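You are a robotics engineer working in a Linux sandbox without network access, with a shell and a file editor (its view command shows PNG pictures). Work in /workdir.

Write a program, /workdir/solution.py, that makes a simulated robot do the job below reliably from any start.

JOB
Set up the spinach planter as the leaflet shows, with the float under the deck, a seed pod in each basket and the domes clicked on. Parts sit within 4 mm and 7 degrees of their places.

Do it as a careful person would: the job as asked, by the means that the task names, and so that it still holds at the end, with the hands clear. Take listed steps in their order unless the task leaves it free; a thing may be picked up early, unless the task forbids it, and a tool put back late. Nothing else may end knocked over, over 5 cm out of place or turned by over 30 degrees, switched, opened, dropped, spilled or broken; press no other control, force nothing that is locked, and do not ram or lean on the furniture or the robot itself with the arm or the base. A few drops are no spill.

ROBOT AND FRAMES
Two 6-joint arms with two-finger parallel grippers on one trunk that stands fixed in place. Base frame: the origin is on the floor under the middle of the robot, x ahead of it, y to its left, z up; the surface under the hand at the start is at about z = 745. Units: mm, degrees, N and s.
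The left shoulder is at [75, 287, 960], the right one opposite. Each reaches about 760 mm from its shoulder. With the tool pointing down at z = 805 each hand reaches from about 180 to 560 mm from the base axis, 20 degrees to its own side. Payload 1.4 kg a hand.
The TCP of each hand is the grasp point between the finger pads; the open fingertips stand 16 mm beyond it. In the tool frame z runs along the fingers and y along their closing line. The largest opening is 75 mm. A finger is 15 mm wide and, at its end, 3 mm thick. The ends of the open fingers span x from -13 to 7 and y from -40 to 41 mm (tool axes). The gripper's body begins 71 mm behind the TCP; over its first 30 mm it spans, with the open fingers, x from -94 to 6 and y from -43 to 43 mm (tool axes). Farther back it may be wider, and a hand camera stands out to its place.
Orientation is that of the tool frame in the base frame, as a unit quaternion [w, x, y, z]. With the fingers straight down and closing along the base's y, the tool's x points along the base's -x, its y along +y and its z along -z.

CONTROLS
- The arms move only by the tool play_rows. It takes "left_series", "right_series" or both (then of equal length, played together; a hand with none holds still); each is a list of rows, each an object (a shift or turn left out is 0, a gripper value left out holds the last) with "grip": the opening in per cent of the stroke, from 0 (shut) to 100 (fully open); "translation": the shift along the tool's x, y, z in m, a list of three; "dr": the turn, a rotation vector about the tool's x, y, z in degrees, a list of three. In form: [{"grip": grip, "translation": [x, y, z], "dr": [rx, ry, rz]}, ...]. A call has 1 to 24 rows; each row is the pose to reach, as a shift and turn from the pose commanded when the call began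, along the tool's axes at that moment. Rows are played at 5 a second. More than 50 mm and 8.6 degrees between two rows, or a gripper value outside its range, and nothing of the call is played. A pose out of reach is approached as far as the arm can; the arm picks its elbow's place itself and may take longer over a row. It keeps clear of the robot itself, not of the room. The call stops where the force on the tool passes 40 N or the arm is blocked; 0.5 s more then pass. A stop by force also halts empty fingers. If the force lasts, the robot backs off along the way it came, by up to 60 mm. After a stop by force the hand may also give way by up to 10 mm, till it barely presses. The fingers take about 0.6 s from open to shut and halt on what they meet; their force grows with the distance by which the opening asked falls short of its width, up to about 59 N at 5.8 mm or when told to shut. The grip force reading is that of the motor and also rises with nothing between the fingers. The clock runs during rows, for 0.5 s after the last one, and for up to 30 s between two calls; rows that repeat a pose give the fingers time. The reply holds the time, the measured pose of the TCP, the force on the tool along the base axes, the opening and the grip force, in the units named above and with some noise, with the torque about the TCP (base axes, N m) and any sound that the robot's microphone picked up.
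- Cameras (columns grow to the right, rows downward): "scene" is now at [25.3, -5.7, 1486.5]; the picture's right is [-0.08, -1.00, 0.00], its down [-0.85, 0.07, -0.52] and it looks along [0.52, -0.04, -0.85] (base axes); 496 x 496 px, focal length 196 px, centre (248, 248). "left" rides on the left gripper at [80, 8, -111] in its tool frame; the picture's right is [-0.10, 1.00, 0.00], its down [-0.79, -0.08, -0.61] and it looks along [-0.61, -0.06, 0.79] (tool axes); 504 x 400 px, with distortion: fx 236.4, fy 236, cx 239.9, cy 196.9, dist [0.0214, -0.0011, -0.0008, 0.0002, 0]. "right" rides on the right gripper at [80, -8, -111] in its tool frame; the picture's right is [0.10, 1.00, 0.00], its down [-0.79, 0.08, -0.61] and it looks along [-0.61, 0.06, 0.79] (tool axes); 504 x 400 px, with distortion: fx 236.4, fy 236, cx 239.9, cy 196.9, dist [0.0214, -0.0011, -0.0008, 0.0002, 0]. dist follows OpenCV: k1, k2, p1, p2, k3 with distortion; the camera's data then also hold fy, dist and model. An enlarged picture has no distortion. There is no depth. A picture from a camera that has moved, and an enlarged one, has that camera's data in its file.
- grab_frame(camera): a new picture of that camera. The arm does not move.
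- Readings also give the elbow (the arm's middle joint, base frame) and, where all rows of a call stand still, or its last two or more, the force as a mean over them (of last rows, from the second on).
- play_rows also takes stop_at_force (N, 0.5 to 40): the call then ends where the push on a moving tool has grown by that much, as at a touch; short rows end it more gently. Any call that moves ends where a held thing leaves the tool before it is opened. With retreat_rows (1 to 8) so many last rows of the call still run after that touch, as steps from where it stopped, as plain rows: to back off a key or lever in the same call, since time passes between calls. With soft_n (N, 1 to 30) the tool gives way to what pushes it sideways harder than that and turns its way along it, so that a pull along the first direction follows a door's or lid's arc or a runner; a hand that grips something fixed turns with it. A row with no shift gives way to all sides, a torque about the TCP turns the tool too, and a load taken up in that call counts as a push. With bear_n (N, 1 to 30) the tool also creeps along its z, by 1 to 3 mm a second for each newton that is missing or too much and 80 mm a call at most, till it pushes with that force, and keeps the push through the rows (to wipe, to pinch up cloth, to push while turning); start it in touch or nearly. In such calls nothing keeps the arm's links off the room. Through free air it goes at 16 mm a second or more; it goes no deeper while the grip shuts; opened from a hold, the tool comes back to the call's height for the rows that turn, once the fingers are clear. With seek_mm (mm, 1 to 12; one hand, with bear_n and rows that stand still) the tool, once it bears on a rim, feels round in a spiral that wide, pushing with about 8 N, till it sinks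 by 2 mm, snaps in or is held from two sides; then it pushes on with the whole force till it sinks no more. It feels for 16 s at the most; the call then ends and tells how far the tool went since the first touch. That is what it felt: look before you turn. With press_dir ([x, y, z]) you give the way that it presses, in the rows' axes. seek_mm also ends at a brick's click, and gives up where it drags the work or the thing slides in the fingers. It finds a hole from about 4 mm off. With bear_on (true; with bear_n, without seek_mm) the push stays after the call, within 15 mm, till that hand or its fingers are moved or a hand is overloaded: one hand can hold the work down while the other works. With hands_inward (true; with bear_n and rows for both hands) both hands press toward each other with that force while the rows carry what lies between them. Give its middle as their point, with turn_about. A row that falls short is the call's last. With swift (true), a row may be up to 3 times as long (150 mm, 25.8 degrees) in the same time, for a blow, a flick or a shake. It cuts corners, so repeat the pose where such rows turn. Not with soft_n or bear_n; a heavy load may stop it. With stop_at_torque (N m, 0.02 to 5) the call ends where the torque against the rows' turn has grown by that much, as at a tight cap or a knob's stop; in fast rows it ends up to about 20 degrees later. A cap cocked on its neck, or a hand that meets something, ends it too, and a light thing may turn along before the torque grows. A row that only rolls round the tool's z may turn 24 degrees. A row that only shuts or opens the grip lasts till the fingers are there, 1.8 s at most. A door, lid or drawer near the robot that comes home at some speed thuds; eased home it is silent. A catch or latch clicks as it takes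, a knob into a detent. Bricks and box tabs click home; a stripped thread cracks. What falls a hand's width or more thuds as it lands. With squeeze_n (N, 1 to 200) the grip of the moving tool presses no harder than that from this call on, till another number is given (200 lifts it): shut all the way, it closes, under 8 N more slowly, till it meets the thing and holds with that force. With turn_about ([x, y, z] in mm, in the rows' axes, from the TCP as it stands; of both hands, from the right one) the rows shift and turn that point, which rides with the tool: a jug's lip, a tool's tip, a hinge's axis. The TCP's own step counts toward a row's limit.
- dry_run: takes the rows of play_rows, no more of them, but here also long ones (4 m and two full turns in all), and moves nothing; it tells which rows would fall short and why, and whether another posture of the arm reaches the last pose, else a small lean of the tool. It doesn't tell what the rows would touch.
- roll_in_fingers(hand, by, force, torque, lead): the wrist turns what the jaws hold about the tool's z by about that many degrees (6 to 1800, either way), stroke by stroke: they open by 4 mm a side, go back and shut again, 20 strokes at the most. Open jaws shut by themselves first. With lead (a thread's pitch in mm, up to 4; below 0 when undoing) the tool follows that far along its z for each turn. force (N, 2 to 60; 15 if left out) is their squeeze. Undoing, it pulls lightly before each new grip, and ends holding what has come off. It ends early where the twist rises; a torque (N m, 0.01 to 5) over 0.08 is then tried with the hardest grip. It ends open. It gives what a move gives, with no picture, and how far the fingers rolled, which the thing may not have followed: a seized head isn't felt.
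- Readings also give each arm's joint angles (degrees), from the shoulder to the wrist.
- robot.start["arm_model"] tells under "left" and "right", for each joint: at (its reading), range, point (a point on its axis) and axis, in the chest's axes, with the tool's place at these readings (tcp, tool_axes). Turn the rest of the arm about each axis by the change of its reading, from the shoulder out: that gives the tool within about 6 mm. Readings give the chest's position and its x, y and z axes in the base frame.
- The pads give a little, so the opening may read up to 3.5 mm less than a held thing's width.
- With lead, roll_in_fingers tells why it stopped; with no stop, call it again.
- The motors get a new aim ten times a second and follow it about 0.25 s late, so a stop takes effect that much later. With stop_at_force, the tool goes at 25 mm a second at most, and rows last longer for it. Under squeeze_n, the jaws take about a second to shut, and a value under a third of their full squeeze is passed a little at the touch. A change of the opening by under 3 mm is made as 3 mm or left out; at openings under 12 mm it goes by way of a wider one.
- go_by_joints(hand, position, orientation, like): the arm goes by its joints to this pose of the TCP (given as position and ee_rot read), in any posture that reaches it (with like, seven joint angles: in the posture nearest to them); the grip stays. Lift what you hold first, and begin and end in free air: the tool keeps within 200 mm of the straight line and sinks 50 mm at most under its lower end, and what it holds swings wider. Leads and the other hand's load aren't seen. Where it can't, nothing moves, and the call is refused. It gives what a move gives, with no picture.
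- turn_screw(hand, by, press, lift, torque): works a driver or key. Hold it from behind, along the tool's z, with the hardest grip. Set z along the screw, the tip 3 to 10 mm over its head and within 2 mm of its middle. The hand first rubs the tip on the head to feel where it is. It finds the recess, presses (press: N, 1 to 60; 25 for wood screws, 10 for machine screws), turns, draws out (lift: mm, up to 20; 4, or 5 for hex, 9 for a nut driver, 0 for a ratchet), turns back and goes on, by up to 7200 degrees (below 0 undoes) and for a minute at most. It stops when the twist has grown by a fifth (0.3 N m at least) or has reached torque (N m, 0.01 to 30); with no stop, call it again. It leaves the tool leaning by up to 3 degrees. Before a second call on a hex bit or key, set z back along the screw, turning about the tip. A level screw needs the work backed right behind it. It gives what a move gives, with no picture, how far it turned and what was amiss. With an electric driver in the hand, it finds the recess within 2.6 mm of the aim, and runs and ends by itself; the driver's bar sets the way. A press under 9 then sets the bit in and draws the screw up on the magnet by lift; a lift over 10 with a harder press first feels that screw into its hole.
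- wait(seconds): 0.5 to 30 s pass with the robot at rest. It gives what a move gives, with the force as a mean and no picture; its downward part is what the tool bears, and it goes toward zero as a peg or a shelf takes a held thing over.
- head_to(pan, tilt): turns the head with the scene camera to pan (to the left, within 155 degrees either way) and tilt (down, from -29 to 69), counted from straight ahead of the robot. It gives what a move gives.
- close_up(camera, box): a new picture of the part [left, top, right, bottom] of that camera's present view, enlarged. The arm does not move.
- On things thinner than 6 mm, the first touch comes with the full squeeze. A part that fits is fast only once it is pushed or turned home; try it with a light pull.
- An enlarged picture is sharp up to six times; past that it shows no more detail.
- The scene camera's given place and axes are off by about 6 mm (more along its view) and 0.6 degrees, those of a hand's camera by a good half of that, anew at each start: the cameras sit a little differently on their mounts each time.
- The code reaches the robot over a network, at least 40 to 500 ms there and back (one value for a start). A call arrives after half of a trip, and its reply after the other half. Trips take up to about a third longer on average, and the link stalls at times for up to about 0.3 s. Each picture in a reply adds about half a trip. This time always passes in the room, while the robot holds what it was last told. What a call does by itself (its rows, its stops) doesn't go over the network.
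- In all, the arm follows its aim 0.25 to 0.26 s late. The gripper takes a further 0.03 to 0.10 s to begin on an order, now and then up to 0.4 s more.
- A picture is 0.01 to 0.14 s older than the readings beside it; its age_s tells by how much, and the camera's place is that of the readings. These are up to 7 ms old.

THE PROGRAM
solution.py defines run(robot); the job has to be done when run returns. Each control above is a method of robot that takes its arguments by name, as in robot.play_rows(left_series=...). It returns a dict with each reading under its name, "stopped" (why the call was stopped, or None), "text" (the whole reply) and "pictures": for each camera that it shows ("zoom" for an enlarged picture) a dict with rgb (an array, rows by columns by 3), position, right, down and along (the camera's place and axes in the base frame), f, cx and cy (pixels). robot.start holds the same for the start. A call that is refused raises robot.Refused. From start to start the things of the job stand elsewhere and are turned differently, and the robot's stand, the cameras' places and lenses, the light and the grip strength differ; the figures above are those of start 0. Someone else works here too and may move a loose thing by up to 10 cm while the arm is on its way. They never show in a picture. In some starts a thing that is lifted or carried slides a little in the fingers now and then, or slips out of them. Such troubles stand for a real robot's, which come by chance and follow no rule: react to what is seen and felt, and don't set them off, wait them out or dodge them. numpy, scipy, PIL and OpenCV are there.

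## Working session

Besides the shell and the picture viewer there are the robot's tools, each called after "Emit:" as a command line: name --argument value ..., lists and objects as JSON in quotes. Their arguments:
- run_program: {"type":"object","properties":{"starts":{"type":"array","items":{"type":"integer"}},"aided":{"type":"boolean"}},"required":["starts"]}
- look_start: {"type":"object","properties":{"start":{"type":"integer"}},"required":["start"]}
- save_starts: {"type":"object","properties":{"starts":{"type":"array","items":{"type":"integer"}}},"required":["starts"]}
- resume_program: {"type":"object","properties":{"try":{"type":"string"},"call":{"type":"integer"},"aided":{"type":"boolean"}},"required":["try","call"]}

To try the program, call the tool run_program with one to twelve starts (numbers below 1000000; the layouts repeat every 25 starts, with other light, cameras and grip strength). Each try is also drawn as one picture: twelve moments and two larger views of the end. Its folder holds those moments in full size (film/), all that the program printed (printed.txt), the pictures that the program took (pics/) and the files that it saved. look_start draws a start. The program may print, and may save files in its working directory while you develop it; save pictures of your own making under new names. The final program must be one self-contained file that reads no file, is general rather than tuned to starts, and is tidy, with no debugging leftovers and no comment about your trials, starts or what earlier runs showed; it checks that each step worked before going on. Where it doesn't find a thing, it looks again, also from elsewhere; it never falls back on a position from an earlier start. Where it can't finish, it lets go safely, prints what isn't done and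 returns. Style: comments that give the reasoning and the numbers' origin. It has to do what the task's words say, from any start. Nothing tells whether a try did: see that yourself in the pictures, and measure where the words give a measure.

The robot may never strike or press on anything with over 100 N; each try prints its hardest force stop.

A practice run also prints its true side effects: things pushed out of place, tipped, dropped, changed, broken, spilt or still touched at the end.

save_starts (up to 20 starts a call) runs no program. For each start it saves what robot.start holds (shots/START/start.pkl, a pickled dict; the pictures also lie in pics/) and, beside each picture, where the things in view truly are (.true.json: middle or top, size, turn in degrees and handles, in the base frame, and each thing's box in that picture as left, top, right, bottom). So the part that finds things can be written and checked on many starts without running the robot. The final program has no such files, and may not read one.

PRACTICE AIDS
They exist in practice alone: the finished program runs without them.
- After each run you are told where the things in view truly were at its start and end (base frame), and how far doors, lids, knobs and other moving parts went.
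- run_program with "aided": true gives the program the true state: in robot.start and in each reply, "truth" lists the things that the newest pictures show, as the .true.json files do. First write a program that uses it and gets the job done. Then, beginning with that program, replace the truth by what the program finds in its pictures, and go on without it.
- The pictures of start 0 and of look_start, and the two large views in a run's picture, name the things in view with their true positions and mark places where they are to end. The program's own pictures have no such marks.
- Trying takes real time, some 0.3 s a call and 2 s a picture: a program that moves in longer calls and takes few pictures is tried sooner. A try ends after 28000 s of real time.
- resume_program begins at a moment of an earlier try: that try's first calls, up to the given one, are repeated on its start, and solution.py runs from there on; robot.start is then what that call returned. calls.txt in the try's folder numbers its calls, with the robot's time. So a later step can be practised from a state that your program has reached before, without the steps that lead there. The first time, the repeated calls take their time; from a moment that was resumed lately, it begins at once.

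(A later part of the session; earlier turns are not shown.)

View /workdir/pics/m.png

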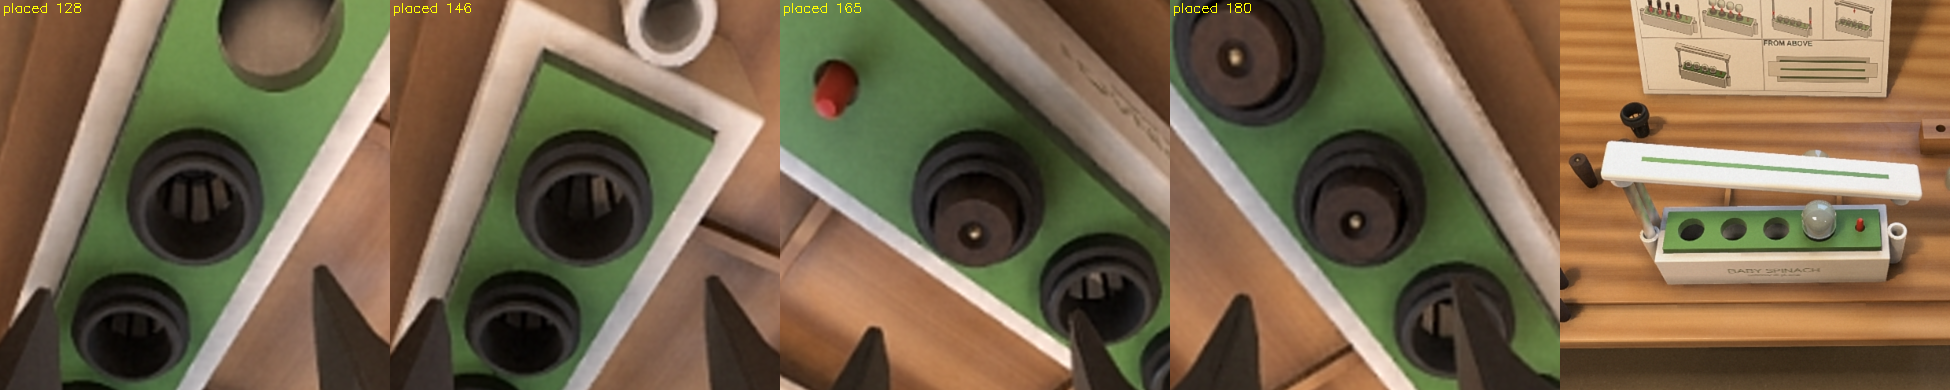

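```bash
cd /workdir && ls -la . src dev runs 2>/dev/null | head -80 && wc -l src/*.py dev/*.py && cat src/10_geometry.py src/20_vision.py
```

```text
.:
total 152
drwxr-xr-x 10 agent agent  4096 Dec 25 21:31 .
drwxr-xr-x 22 root  root   4096 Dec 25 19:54 ..
drwxr-xr-x  2 agent agent  4096 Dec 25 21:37 __pycache__
-rwxr-xr-x  1 agent agent   374 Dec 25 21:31 build.sh
drwxr-xr-x  2 agent agent  4096 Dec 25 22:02 dev
drwxr-xr-x  2 agent agent  4096 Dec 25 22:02 pics
-rwxr-xr-x  1 agent agent   367 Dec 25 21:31 resume.sh
drwxr-xr-x 26 agent agent  4096 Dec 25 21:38 runs
drwxr-xr-x 15 agent agent  4096 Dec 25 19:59 shots
-rw-r--r--  1 agent agent 99177 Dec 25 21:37 solution.py
drwxr-xr-x  2 agent agent  4096 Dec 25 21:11 src
drwxr-xr-x  2 agent agent  4096 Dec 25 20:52 src_old
drwxr-xr-x  3 agent agent  4096 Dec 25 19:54 start0

dev:
total 100
drwxr-xr-x  2 agent agent 4096 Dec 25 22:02 .
drwxr-xr-x 10 agent agent 4096 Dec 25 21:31 ..
-rw-r--r--  1 agent agent 1632 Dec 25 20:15 base.py
-rw-r--r--  1 agent agent 2908 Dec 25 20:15 calib0.py
-rw-r--r--  1 agent agent 2284 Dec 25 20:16 calib1.py
-rw-r--r--  1 agent agent 2711 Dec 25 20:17 calib2.py
-rw-r--r--  1 agent agent 2967 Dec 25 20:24 common.py
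-rw-r--r--  1 agent agent  785 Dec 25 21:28 data.py
-rw-r--r--  1 agent agent 2858 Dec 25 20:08 exp_collect.py
-rw-r--r--  1 agent agent 1439 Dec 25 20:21 exp_fine.py
-rw-r--r--  1 agent agent 2270 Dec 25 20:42 exp_press.py
-rw-r--r--  1 agent agent 2197 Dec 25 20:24 exp_shapes.py
-rw-r--r--  1 agent agent 1313 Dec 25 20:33 exp_survey.py
-rw-r--r--  1 agent agent 5557 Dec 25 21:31 harness.py
-rw-r--r--  1 agent agent 1828 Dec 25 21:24 kept.py
-rw-r--r--  1 agent agent  238 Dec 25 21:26 kept0.py
-rw-r--r--  1 agent agent  758 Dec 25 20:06 kin0.py
-rw-r--r--  1 agent agent  946 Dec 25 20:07 logs.py
-rw-r--r--  1 agent agent 3808 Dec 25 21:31 mock.py
-rw-r--r--  1 agent agent   63 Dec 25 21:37 only1.py
-rw-r--r--  1 agent agent 3619 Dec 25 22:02 shapefit.py
-rw-r--r--  1 agent agent 1755 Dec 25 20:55 t.py
-rw-r--r--  1 agent agent 1062 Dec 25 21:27 t2.py
-rw-r--r--  1 agent agent  693 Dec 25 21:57 trace.py

runs:
total 104
drwxr-xr-x 26 agent agent 4096 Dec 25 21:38 .
drwxr-xr-x 10 agent agent 4096 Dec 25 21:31 ..
drwxr-xr-x  3 agent agent 4096 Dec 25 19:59 002_start1
drwxr-xr-x  4 agent agent 4096 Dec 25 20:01 003_start1
drwxr-xr-x  4 agent agent 4096 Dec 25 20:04 004_start1
drwxr-xr-x  4 agent agent 4096 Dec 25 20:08 005_start1
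drwxr-xr-x  4 agent agent 4096 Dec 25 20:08 005_start5
drwxr-xr-x  4 agent agent 4096 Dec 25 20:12 006_start1
drwxr-xr-x  4 agent agent 4096 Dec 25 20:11 006_start5
drwxr-xr-x  4 agent agent 4096 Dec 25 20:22 007_start10
drwxr-xr-x  4 agent agent 4096 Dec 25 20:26 008_start5
drwxr-xr-x  4 agent agent 4096 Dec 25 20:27 008_start7
drwxr-xr-x  4 agent agent 4096 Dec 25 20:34 009_start106
drwxr-xr-x  4 agent agent 4096 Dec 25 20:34 009_start134
drwxr-xr-x  4 agent agent 4096 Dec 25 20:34 009_start161
drwxr-xr-x  4 agent agent 4096 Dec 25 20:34 009_start27
drwxr-xr-x  4 agent agent 4096 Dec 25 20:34 009_start53
drwxr-xr-x  4 agent agent 4096 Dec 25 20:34 009_start79
drwxr-xr-x  4 agent agent 4096 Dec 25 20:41 010_start0
drwxr-xr-x  4 agent agent 4096 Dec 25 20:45 011_start0
drwxr-xr-x  4 agent agent 4096 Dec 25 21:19 012_start0
drwxr-xr-x  4 agent agent 4096 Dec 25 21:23 012_start10
drwxr-xr-x  4 agent agent 4096 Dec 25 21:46 013_start0
drwxr-xr-x  4 agent agent 4096 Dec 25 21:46 013_start10
drwxr-xr-x  4 agent agent 4096 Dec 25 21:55 013_start3
drwxr-xr-x  4 agent agent 4096 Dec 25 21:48 013_start9

src:
total 116
drwxr-xr-x  2 agent agent  4096 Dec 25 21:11 .
drwxr-xr-x 10 agent agent  4096 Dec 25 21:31 ..
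-rw-r--r--  1 agent agent  5068 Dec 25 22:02 10_geometry.py
-rw-r--r--  1 agent agent 14367 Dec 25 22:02 20_vision.py
-rw-r--r--  1 agent agent 13851 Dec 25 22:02 30_shapes.py
   150 src/10_geometry.py
   288 src/20_vision.py
   267 src/30_shapes.py
   265 src/40_arm.py
   266 src/50_scene.py
   176 src/60_plan.py
   358 src/70_job.py
    31 dev/base.py
    52 dev/calib0.py
    40 dev/calib1.py
    43 dev/calib2.py
    44 dev/common.py
    15 dev/data.py
    55 dev/exp_collect.py
    25 dev/exp_fine.py
    37 dev/exp_press.py
    32 dev/exp_shapes.py
    23 dev/exp_survey.py
    91 dev/harness.py
    26 dev/kept.py
     5 dev/kept0.py
    15 dev/kin0.py
    19 dev/logs.py
    62 dev/mock.py
     1 dev/only1.py
    57 dev/shapefit.py
    23 dev/t.py
    12 dev/t2.py
    12 dev/trace.py
  2490 total
from collections import namedtuple
from copy import copy
from functools import lru_cache
from itertools import combinations, product

import cv2
import numpy as np
from scipy.spatial import ConvexHull
from scipy.spatial.distance import cdist
from scipy.spatial.transform import Rotation

# ---------------------------------------------------------------------------
# Rigid geometry. A pose is a 4 x 4 matrix; lengths are mm, angles degrees.
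# ---------------------------------------------------------------------------
X, Y, Z = np.eye(3)
HANDS = ("left", "right")
OTHER = {"left": "right", "right": "left"}
SIDE = {"left": 1.0, "right": -1.0}


def vec(*values):
    return np.array(values, float)


def norm(v):
    return float(np.linalg.norm(v))


def unit(v):
    return np.asarray(v, float) / max(norm(v), 1e-12)


def turn(rotvec):
    """Rotation matrix of a rotation vector in degrees."""
    return cv2.Rodrigues(np.radians(np.asarray(rotvec, float)))[0]


def rotvec(R):
    return Rotation.from_matrix(R[:3, :3]).as_rotvec(degrees=True)


def angle(a, b):
    return float(np.degrees(np.arctan2(norm(np.cross(a, b)), np.dot(a, b))))


def swing(a, b):
    """The least rotation that takes direction a to direction b."""
    axis = np.cross(a, b)
    if norm(axis) < 1e-9:
        axis = np.cross(a, X if abs(a[0]) < 0.9 else Y)
    return turn(unit(axis) * angle(a, b))


def pose(p=(0, 0, 0), R=None):
    T = np.eye(4)
    T[:3, 3] = p
    if R is not None:
        T[:3, :3] = R
    return T


def inv(T):
    return pose(-T[:3, :3].T @ T[:3, 3], T[:3, :3].T)


def apply(T, points):
    return np.asarray(points, float) @ T[:3, :3].T + T[:3, 3]


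def shifted(T, d):
    T = T.copy()
    T[..., :3, 3] += d
    return T


def backed(T, mm):
    """A tool pose drawn back along its fingers."""
    return shifted(T, -mm * T[..., :3, 2])


def nudged(T, step):
    """T shifted by step[:3] and turned about its own origin by step[3:], in base axes."""
    return pose(T[:3, 3] + step[:3], turn(step[3:]) @ T[:3, :3])


def gap(A, B):
    """The step that nudges pose A to pose B."""
    return np.r_[B[:3, 3] - A[:3, 3], rotvec(B[:3, :3] @ A[:3, :3].T)]


def heading(v):
    return float(np.degrees(np.arctan2(v[1], v[0])))


def tool_axes(yaw, lean=0.0):
    """Fingers down, then leant about their closing line so that they point towards `yaw`."""
    return turn(Z * yaw) @ turn(Y * -lean) @ np.diag([-1.0, 1.0, -1.0])


# ---------------------------------------------------------------------------
# Arm kinematics, read off robot.start["arm_model"]. Both arms are described
# alike by six angles: base yaw, shoulder, elbow, wrist pitch, wrist yaw, roll.
# ---------------------------------------------------------------------------
BASE = {hand: vec(60, 300 * SIDE[hand], 960) for hand in HANDS}
SHOULDER_OUT, UPPER_ARM = 20.0, 264.0
FOREARM, FOREARM_BEND = float(np.hypot(245, 60)), float(np.degrees(np.arctan2(60, 245)))
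WRIST, HAND_LENGTH, TCP_OFFSET = 74.0, 166.3, 44.0
LOWEST = vec(-140, -80, 16, -88, -88, -118)
HIGHEST = vec(140, 118, 175, 88, 88, 118)


def links(hand, q):
    """The frames after each of the six joints, and last the tool's pose."""
    frames = [pose(BASE[hand], turn(Z * q[0]))]
    for offset, spin in (((SHOULDER_OUT, 0, 0), Y * q[1]), ((0, 0, UPPER_ARM), Y * q[2]),
                         ((-60, 0, 245), Y * q[3]), ((0, 0, WRIST), X * q[4]),
                         ((0, 0, 0), Z * q[5]), ((TCP_OFFSET, 0, HAND_LENGTH), Z * 0)):
        frames.append(frames[-1] @ pose(offset, turn(spin)))
    return frames


def forward(hand, q):
    return links(hand, q)[-1]


def inverse(hand, T):
    """The joint angles (elbow up) for one tool pose or an array of them; NaN where the arm is too short."""
    wrist = T[..., :3, 3] - TCP_OFFSET * T[..., :3, 0] - HAND_LENGTH * T[..., :3, 2] - BASE[hand]
    yaw = np.arctan2(wrist[..., 1], wrist[..., 0])
    c, s = np.cos(yaw)[..., None], np.sin(yaw)[..., None]
    ahead, aside = c * T[..., 0, :3] + s * T[..., 1, :3], c * T[..., 1, :3] - s * T[..., 0, :3]
    pitch = np.arctan2(ahead[..., 2], T[..., 2, 2]) % (2 * np.pi)
    out = np.hypot(wrist[..., 0], wrist[..., 1]) - SHOULDER_OUT - WRIST * np.sin(pitch)
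    up = wrist[..., 2] - WRIST * np.cos(pitch)
    c = (out ** 2 + up ** 2 - UPPER_ARM ** 2 - FOREARM ** 2) / (2 * UPPER_ARM * FOREARM)
    bend = np.arccos(np.where(abs(c) <= 1, c, np.nan))
    shoulder = np.arctan2(out, up) - np.arctan2(FOREARM * np.sin(bend), UPPER_ARM + FOREARM * c)
    elbow = bend + np.radians(FOREARM_BEND)
    side, roll = -np.arcsin(np.clip(aside[..., 2], -1, 1)), np.arctan2(aside[..., 0], aside[..., 1])
    return np.degrees(np.stack([yaw, shoulder, elbow, pitch - shoulder - elbow, side, roll], -1))


def slack(q):
    """How many degrees the nearest joint is from the end of its range."""
    return np.nan_to_num(np.minimum(q - LOWEST, HIGHEST - q).min(-1), nan=-99.0)


def tool_of(reply, hand):
    w, x, y, z = reply[hand + "_ee_rot"]
    return pose(reply[hand + "_position"], Rotation.from_quat([x, y, z, w]).as_matrix())


# ---------------------------------------------------------------------------
# Pictures, and the fitting of a known shape to the edges in them
# ---------------------------------------------------------------------------
class View:
    """One picture with its lens and the pose of its camera."""

    def __init__(self, picture):
        self.rgb = picture["rgb"]
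        self.smooth = cv2.GaussianBlur(self.rgb.astype(np.float32), (0, 0), 0.6)
        self.size = vec(self.rgb.shape[1], self.rgb.shape[0])
        self.f = vec(picture["f"], picture.get("fy", picture["f"]))
        self.centre = vec(picture["cx"], picture["cy"]) - 0.5  # to OpenCV's pixel centres
        self.dist = np.asarray(picture.get("dist", np.zeros(5)), float)
        u, _, vt = np.linalg.svd(np.column_stack([picture["right"], picture["down"], picture["along"]]))
        self.given = pose(picture["position"], u @ vt)
        self.pose = self.given.copy()
        self.blockers = []  # solids that hide what lies behind them
        self.fingers = []   # solids against which no edge is trusted, before or behind

    @property
    def eye(self):
        return self.pose[:3, 3]

    def coarse(self, point, grain):
        """The same view, shrunk if need be so that a pixel is at least `grain` mm at a point."""
        shrink = int(4 * grain * self.scale(point)) / 4
        if shrink <= 1:
            return self
        view = copy(self)
        view.size = np.round(self.size / shrink)
        view.f, view.centre = self.f * view.size / self.size, (self.centre + 0.5) * view.size / self.size - 0.5
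        view.smooth = cv2.GaussianBlur(cv2.resize(self.smooth, view.size.astype(int), interpolation=cv2.INTER_AREA), (0, 0), 0.6)
        return view

    def lens(self, points):
        """Pixels of points given in the camera's own frame."""
        p = points[..., :2] / np.maximum(points[..., 2:], 1.0)
        if self.dist.any():
            k1, k2, p1, p2, _ = self.dist
            x, y = np.clip(p[..., 0], -2, 2), np.clip(p[..., 1], -2, 2)
            r2 = x * x + y * y
            s = 1 + k1 * r2 + k2 * r2 * r2
            p = np.stack([x * s + 2 * p1 * x * y + p2 * (r2 + 2 * x * x),
                          y * s + p1 * (r2 + 2 * y * y) + 2 * p2 * x * y], -1)
        return p * self.f + self.centre

    def project(self, points):
        return self.lens(apply(inv(self.pose), points))

    def ray(self, pixel):
        p = (np.asarray(pixel, float) - self.centre) / self.f
        p = p / (1 + self.dist[0] * (p * p).sum(-1, keepdims=True))
        d = np.concatenate([p, np.ones_like(p[..., :1])], -1) @ self.pose[:3, :3].T
        return d / np.linalg.norm(d, axis=-1, keepdims=True)

    def on_plane(self, pixel, z):
        d = self.ray(pixel)
        return self.eye + d * ((z - self.eye[2]) / d[..., 2:])

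    def within(self, pixels, margin=3):
        return ((pixels > margin) & (pixels < self.size - 1 - margin)).all(-1)

    def scale(self, point):
        """Pixels per mm at a point."""
        return self.f[0] / max((point - self.eye) @ self.pose[:3, 2], 20.0)

    def silhouette(self, solids, size=None, corner=0):
        """The pixels that some solids cover, in the whole picture or in a window of it."""
        mask = np.zeros((self.size if size is None else size)[::-1].astype(int), np.uint8)
        for solid in solids:
            local = apply(inv(self.pose), solid.points)
            if local[:, 2].max() > 20:
                pixels = np.clip(self.lens(local) - corner, -4000, 4000)
                cv2.fillConvexPoly(mask, cv2.convexHull(np.round(8 * pixels).astype(np.int32)), 1, shift=3)
        return mask

    def colours(self, pixels):
        flat = pixels.reshape(len(pixels), -1, 2).astype(np.float32)
        out = cv2.remap(self.smooth, flat, None, cv2.INTER_LINEAR, borderMode=cv2.BORDER_REPLICATE)
        return out.reshape(pixels.shape[:-1] + (3,))


class Solid:
    """The convex hull of some points: used for hiding and for keeping clear."""

    def __init__(self, points, planes=None):
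        self.points = np.asarray(points, float)
        self.planes = np.unique(ConvexHull(self.points).equations.round(4), axis=0) if planes is None else planes

    def at(self, T):
        normals = self.planes[:, :3] @ T[:3, :3].T
        return Solid(apply(T, self.points), np.column_stack([normals, self.planes[:, 3] - normals @ T[:3, 3]]))

    def hides(self, eye, points):
        start = self.planes[:, :3] @ eye + self.planes[:, 3]
        rate = (points - eye) @ self.planes[:, :3].T
        t = -start / np.where(abs(rate) < 1e-9, 1e-9, rate)
        enters = np.where(rate < 0, t, 0.0).max(-1)
        leaves = np.where(rate >= 0, t, 1.0).min(-1)
        return (enters < leaves) & (enters < 1 - 1.5 / np.linalg.norm(points - eye, axis=-1))


def box(xs, ys, zs):
    return Solid(list(product(xs, ys, zs)))


class Room:
    """Solids that are to be kept clear of. What moves among them is described by balls (x, y, z, radius)."""

    def __init__(self, solids):
        self.planes = np.float32(np.vstack([solid.planes for solid in solids]))
        self.firsts = np.cumsum([0] + [len(solid.planes) for solid in solids[:-1]])

    def gaps(self, balls):
        """For each solid, its distance from the nearest ball."""
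        heights = self.planes[:, :3] @ np.float32(balls[:, :3].T) + self.planes[:, 3:]
        return (np.maximum.reduceat(heights, self.firsts) - balls[:, 3]).min(1)


# A tone is a mix of log colours, so that the strength of the light drops out of a step in it.
# It is higher on the part's side of an edge than on the other side.
WHITE = vec(-0.5, 0.0, 1.5)   # white plastic has the blue that wood, deck and shadow lack
GREEN = vec(-2.0, 3.0, -1.0)
RED = vec(1.5, -1.5, 0.0)
DARK = vec(-1.0, -0.3, 0.3)
PALE = vec(-2.5, 1.5, 1.0)    # a clear dome or steel, against the orange of the wood
ANY = vec(0, 0, 0)            # an edge whose brighter side is not known


def logs(rgb):
    return np.log(rgb + 12.0)


def strength(tones, inner, outer):
    """How well steps from one colour to another suit their edges' tones."""
    step, tones = logs(inner) - logs(outer), tones[:, None]
    return np.where(tones.any(-1), (step * tones).sum(-1), np.abs(step).mean(-1))


def edges(points, tangents, outward, tone, weight=1.0):
    """Edge samples as rows of: point, tangent, direction away from the part, tone, weight."""
    columns = [np.broadcast_to(c, (len(points), 3)) for c in (points, tangents, outward, tone)]
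    return np.column_stack(columns + [np.full(len(points), weight)])


def line(a, b, outward, tone, step=6.0, weight=1.0):
    a, b = vec(*a), vec(*b)
    n = max(int(norm(b - a) / step), 2)
    return edges(a + (b - a) * ((np.arange(n) + 0.5) / n)[:, None], unit(b - a), outward, tone, weight)


def circle(centre, radius, tone, side=1.0, n=24, weight=1.0):
    """A level circle; side is 1 where the part lies inside it and -1 for a hole."""
    a = np.arange(n) * 2 * np.pi / n
    out = np.column_stack([np.cos(a), np.sin(a), 0 * a])
    return edges(vec(*centre) + radius * out, np.cross(Z, out), side * out, tone, weight)


def rectangle(half_x, half_y, z, tone, side=1.0, trim=2.0):
    """Four level lines; the short ones are sampled more densely so that they count enough."""
    rows = []
    for s in (-1, 1):
        rows.append(line((s * half_x, trim - half_y, z), (s * half_x, half_y - trim, z), s * side * X, tone, 8))
        rows.append(line((trim - half_x, s * half_y, z), (half_x - trim, s * half_y, z), s * side * Y, tone, 4))
    return np.vstack(rows)


class Trace:
    """The edges of a shape at pose T that a view can show."""

    def __init__(self, view, shape, T):
        rows = shape.outline(apply(inv(T), view.eye))
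        world = apply(T, rows[:, :3])
        local = apply(inv(view.pose), world)
        keep = view.within(view.lens(local)) & (local[:, 2] > 20)
        for solid in view.blockers:
            keep &= ~solid.hides(view.eye, world)
        for solid in view.fingers:
            keep &= ~solid.hides(view.eye, 3 * world - 2 * view.eye)
        rows, local = rows[keep], local[keep]
        R = view.pose[:3, :3].T @ T[:3, :3]
        self.view, self.points, self.tones, self.weights = view, rows[:, :3], rows[:, 9:12], rows[:, 12]
        self.pixels = view.lens(local)
        along = view.lens(local + 0.5 * rows[:, 3:6] @ R.T) - self.pixels
        along /= np.maximum(np.linalg.norm(along, axis=1, keepdims=True), 1e-9)
        across = np.column_stack([-along[:, 1], along[:, 0]])
        out = view.lens(local + 0.5 * rows[:, 6:9] @ R.T) - self.pixels
        self.along, self.normals = along, across * np.sign((across * out).sum(1, keepdims=True) + 1e-12)

    def score(self, shifts, width=1.5):
        """The edges' mean contrast (-1 to 1) when the trace is moved by each of these pixel shifts."""
        at = self.pixels[:, None] + shifts
        off = width * self.normals[:, None]
        s = np.tanh(strength(self.tones, self.view.colours(at - off), self.view.colours(at + off)) / 0.4)
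        return (self.weights @ (s * self.view.within(at, 1))) / max(self.weights.sum(), 1e-9)

    def search(self, reach):
        """For each edge sample, the offset to the best step along its normal and whether there is one."""
        s = np.arange(-reach - 2.5, reach + 2.6, 0.5)
        at = self.pixels[:, None] + s[:, None] * self.normals[:, None]
        rgb = sum(self.view.colours(at + k * self.along[:, None]) for k in (-1.0, 0.0, 1.0)) / 3
        inner, outer, s = rgb[:, :-5], rgb[:, 5:], (s[:-5] + s[5:]) / 2
        steps = strength(self.tones, inner, outer)
        peak = np.zeros_like(steps, bool)
        peak[:, 2:-2] = (steps[:, 2:-2] >= steps[:, 1:-3]) & (steps[:, 2:-2] > steps[:, 3:-1])
        merit = peak * np.sqrt(np.maximum(steps, 0)) * np.exp(-0.5 * (s / (reach + 1)) ** 2)
        best = np.clip(merit.argmax(1), 2, len(s) - 3)
        i = np.arange(len(best))
        # The log tone picks the step; the plain colours place it, as blur mixes them evenly.
        change = ((inner - outer) * (inner - outer)[i, best][:, None]).sum(-1)
        near = best[:, None] + np.arange(-1, 2)
        top = near[i, change[i[:, None], near].argmax(1)]
        a, b, c = change[i, top - 1], change[i, top], change[i, top + 1]
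        offset = s[top] + 0.5 * np.clip(0.5 * (c - a) / np.maximum(2 * b - a - c, 1e-6), -1, 1)
        return offset, (merit[i, best] > 0) & (steps[i, best] > 0.07)


def spread(mm, degrees):
    """The information matrix of a pose known to these standard deviations (numbers or triples)."""
    return np.diag(1 / np.r_[np.broadcast_to(mm, 3), np.broadcast_to(degrees, 3)].astype(float) ** 2)


def spread_about(pivot, T, mm, degrees):
    """The same for pose T, where the deviations are those of the frame `pivot` along its own axes."""
    A = np.kron(np.eye(2), pivot[:3, :3].T)
    A[:3, 3:] = pivot[:3, :3].T @ np.radians(np.cross(np.eye(3), pivot[:3, 3] - T[:3, 3])).T
    return A.T @ spread(mm, degrees) @ A


class Fit:
    """The pose of a shape that best explains the edges in a view, near an expected pose.

    prior is the information matrix of `expected`. After the fit, `seen` is the information that
    the picture alone gave, `support` the share of the edges in view that were found, and
    `surprise` the squared distance from what was expected, in standard deviations.
    """

    def __init__(self, view, shape, expected, prior, start=None, reaches=(6, 4, 2.5, 2)):
        self.pose = T = expected if start is None else start
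        view = view.coarse(T[:3, 3], shape.grain)
        self.seen, self.support, self.count, self.surprise = np.zeros((6, 6)), 0.0, 0, 0.0
        # A seventh unknown widens the whole outline, as glare or an error of 0.1 mm in a size would.
        held = np.pad(prior, (0, 1))
        held[6, 6] = 1 / (0.3 ** 2 + (0.1 * view.scale(T[:3, 3])) ** 2)
        for reach in reaches:
            trace = Trace(view, shape, T)
            if len(trace.points) < 6:
                return
            offset, found = trace.search(reach)
            arm = trace.points @ T[:3, :3].T
            J = ((view.project(T[:3, 3] + arm + 0.05 * np.eye(3)[:, None]) - trace.pixels) * trace.normals).sum(-1).T / 0.05
            J = np.column_stack([J, np.radians(np.cross(arm, J)), np.ones(len(J))])
            # Neighbouring samples err alike, so they count as 40 independent ones at most.
            weight = found * trace.weights * min(1.0, 40 / max(found @ trace.weights, 1)) / (0.3 + 0.1 * reach) ** 2
            step, pull = np.zeros(7), np.r_[gap(T, expected), 0]
            for width in (reach, reach / 2, reach / 3, reach / 3):
                w = weight / (1 + ((offset - J @ step) / width) ** 2) ** 2
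                H = J.T @ (J * w[:, None])
                step = np.linalg.solve(H + held, J.T @ (w * offset) + held @ pull)
            T = nudged(T, step[:6])
        good = found & (abs(offset - J @ step) < 1.0)
        self.pose, self.count, self.support = T, int(good.sum()), float(trace.weights @ good / trace.weights.sum())
        self.seen = H[:6, :6] - np.outer(H[6, :6], H[6, :6]) / (H + held)[6, 6]
        self.surprise = float((step - pull) @ held @ (step - pull))


def slide(view, shape, T, radius, step=1.5):
    """T moved across the view to where its outline has the most contrast, and that contrast."""
    trace = Trace(view, shape, T)
    if len(trace.points) < 6:
        return T, 0.0
    k = np.arange(-int(radius / step), int(radius / step) + 1) * step
    shifts = np.array([(u, v) for u in k for v in k if np.hypot(u, v) <= radius])
    score = trace.score(shifts, max(1.5, step))
    best = (score - 0.05 * ((shifts / radius) ** 2).sum(1)).argmax()
    middle = trace.pixels.mean(0)
    R = swing(view.ray(middle), view.ray(middle + shifts[best]))
    return pose(view.eye + R @ (T[:3, 3] - view.eye), R @ T[:3, :3]), float(score[best])


def scan(view, shape, T, shifts):
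    """The contrast of a shape's outline when it is moved from T by each of these 3-D shifts."""
    rows = shape.outline(apply(inv(T), view.eye))
    inner, outer = (view.project(apply(T, rows[:, :3] + side * rows[:, 6:9])[:, None] + shifts) for side in (-2.5, 2.5))
    steps = strength(rows[:, 9:12], view.colours(inner), view.colours(outer))
    return (np.tanh(steps / 0.2) * view.within(outer)).mean(0)
```

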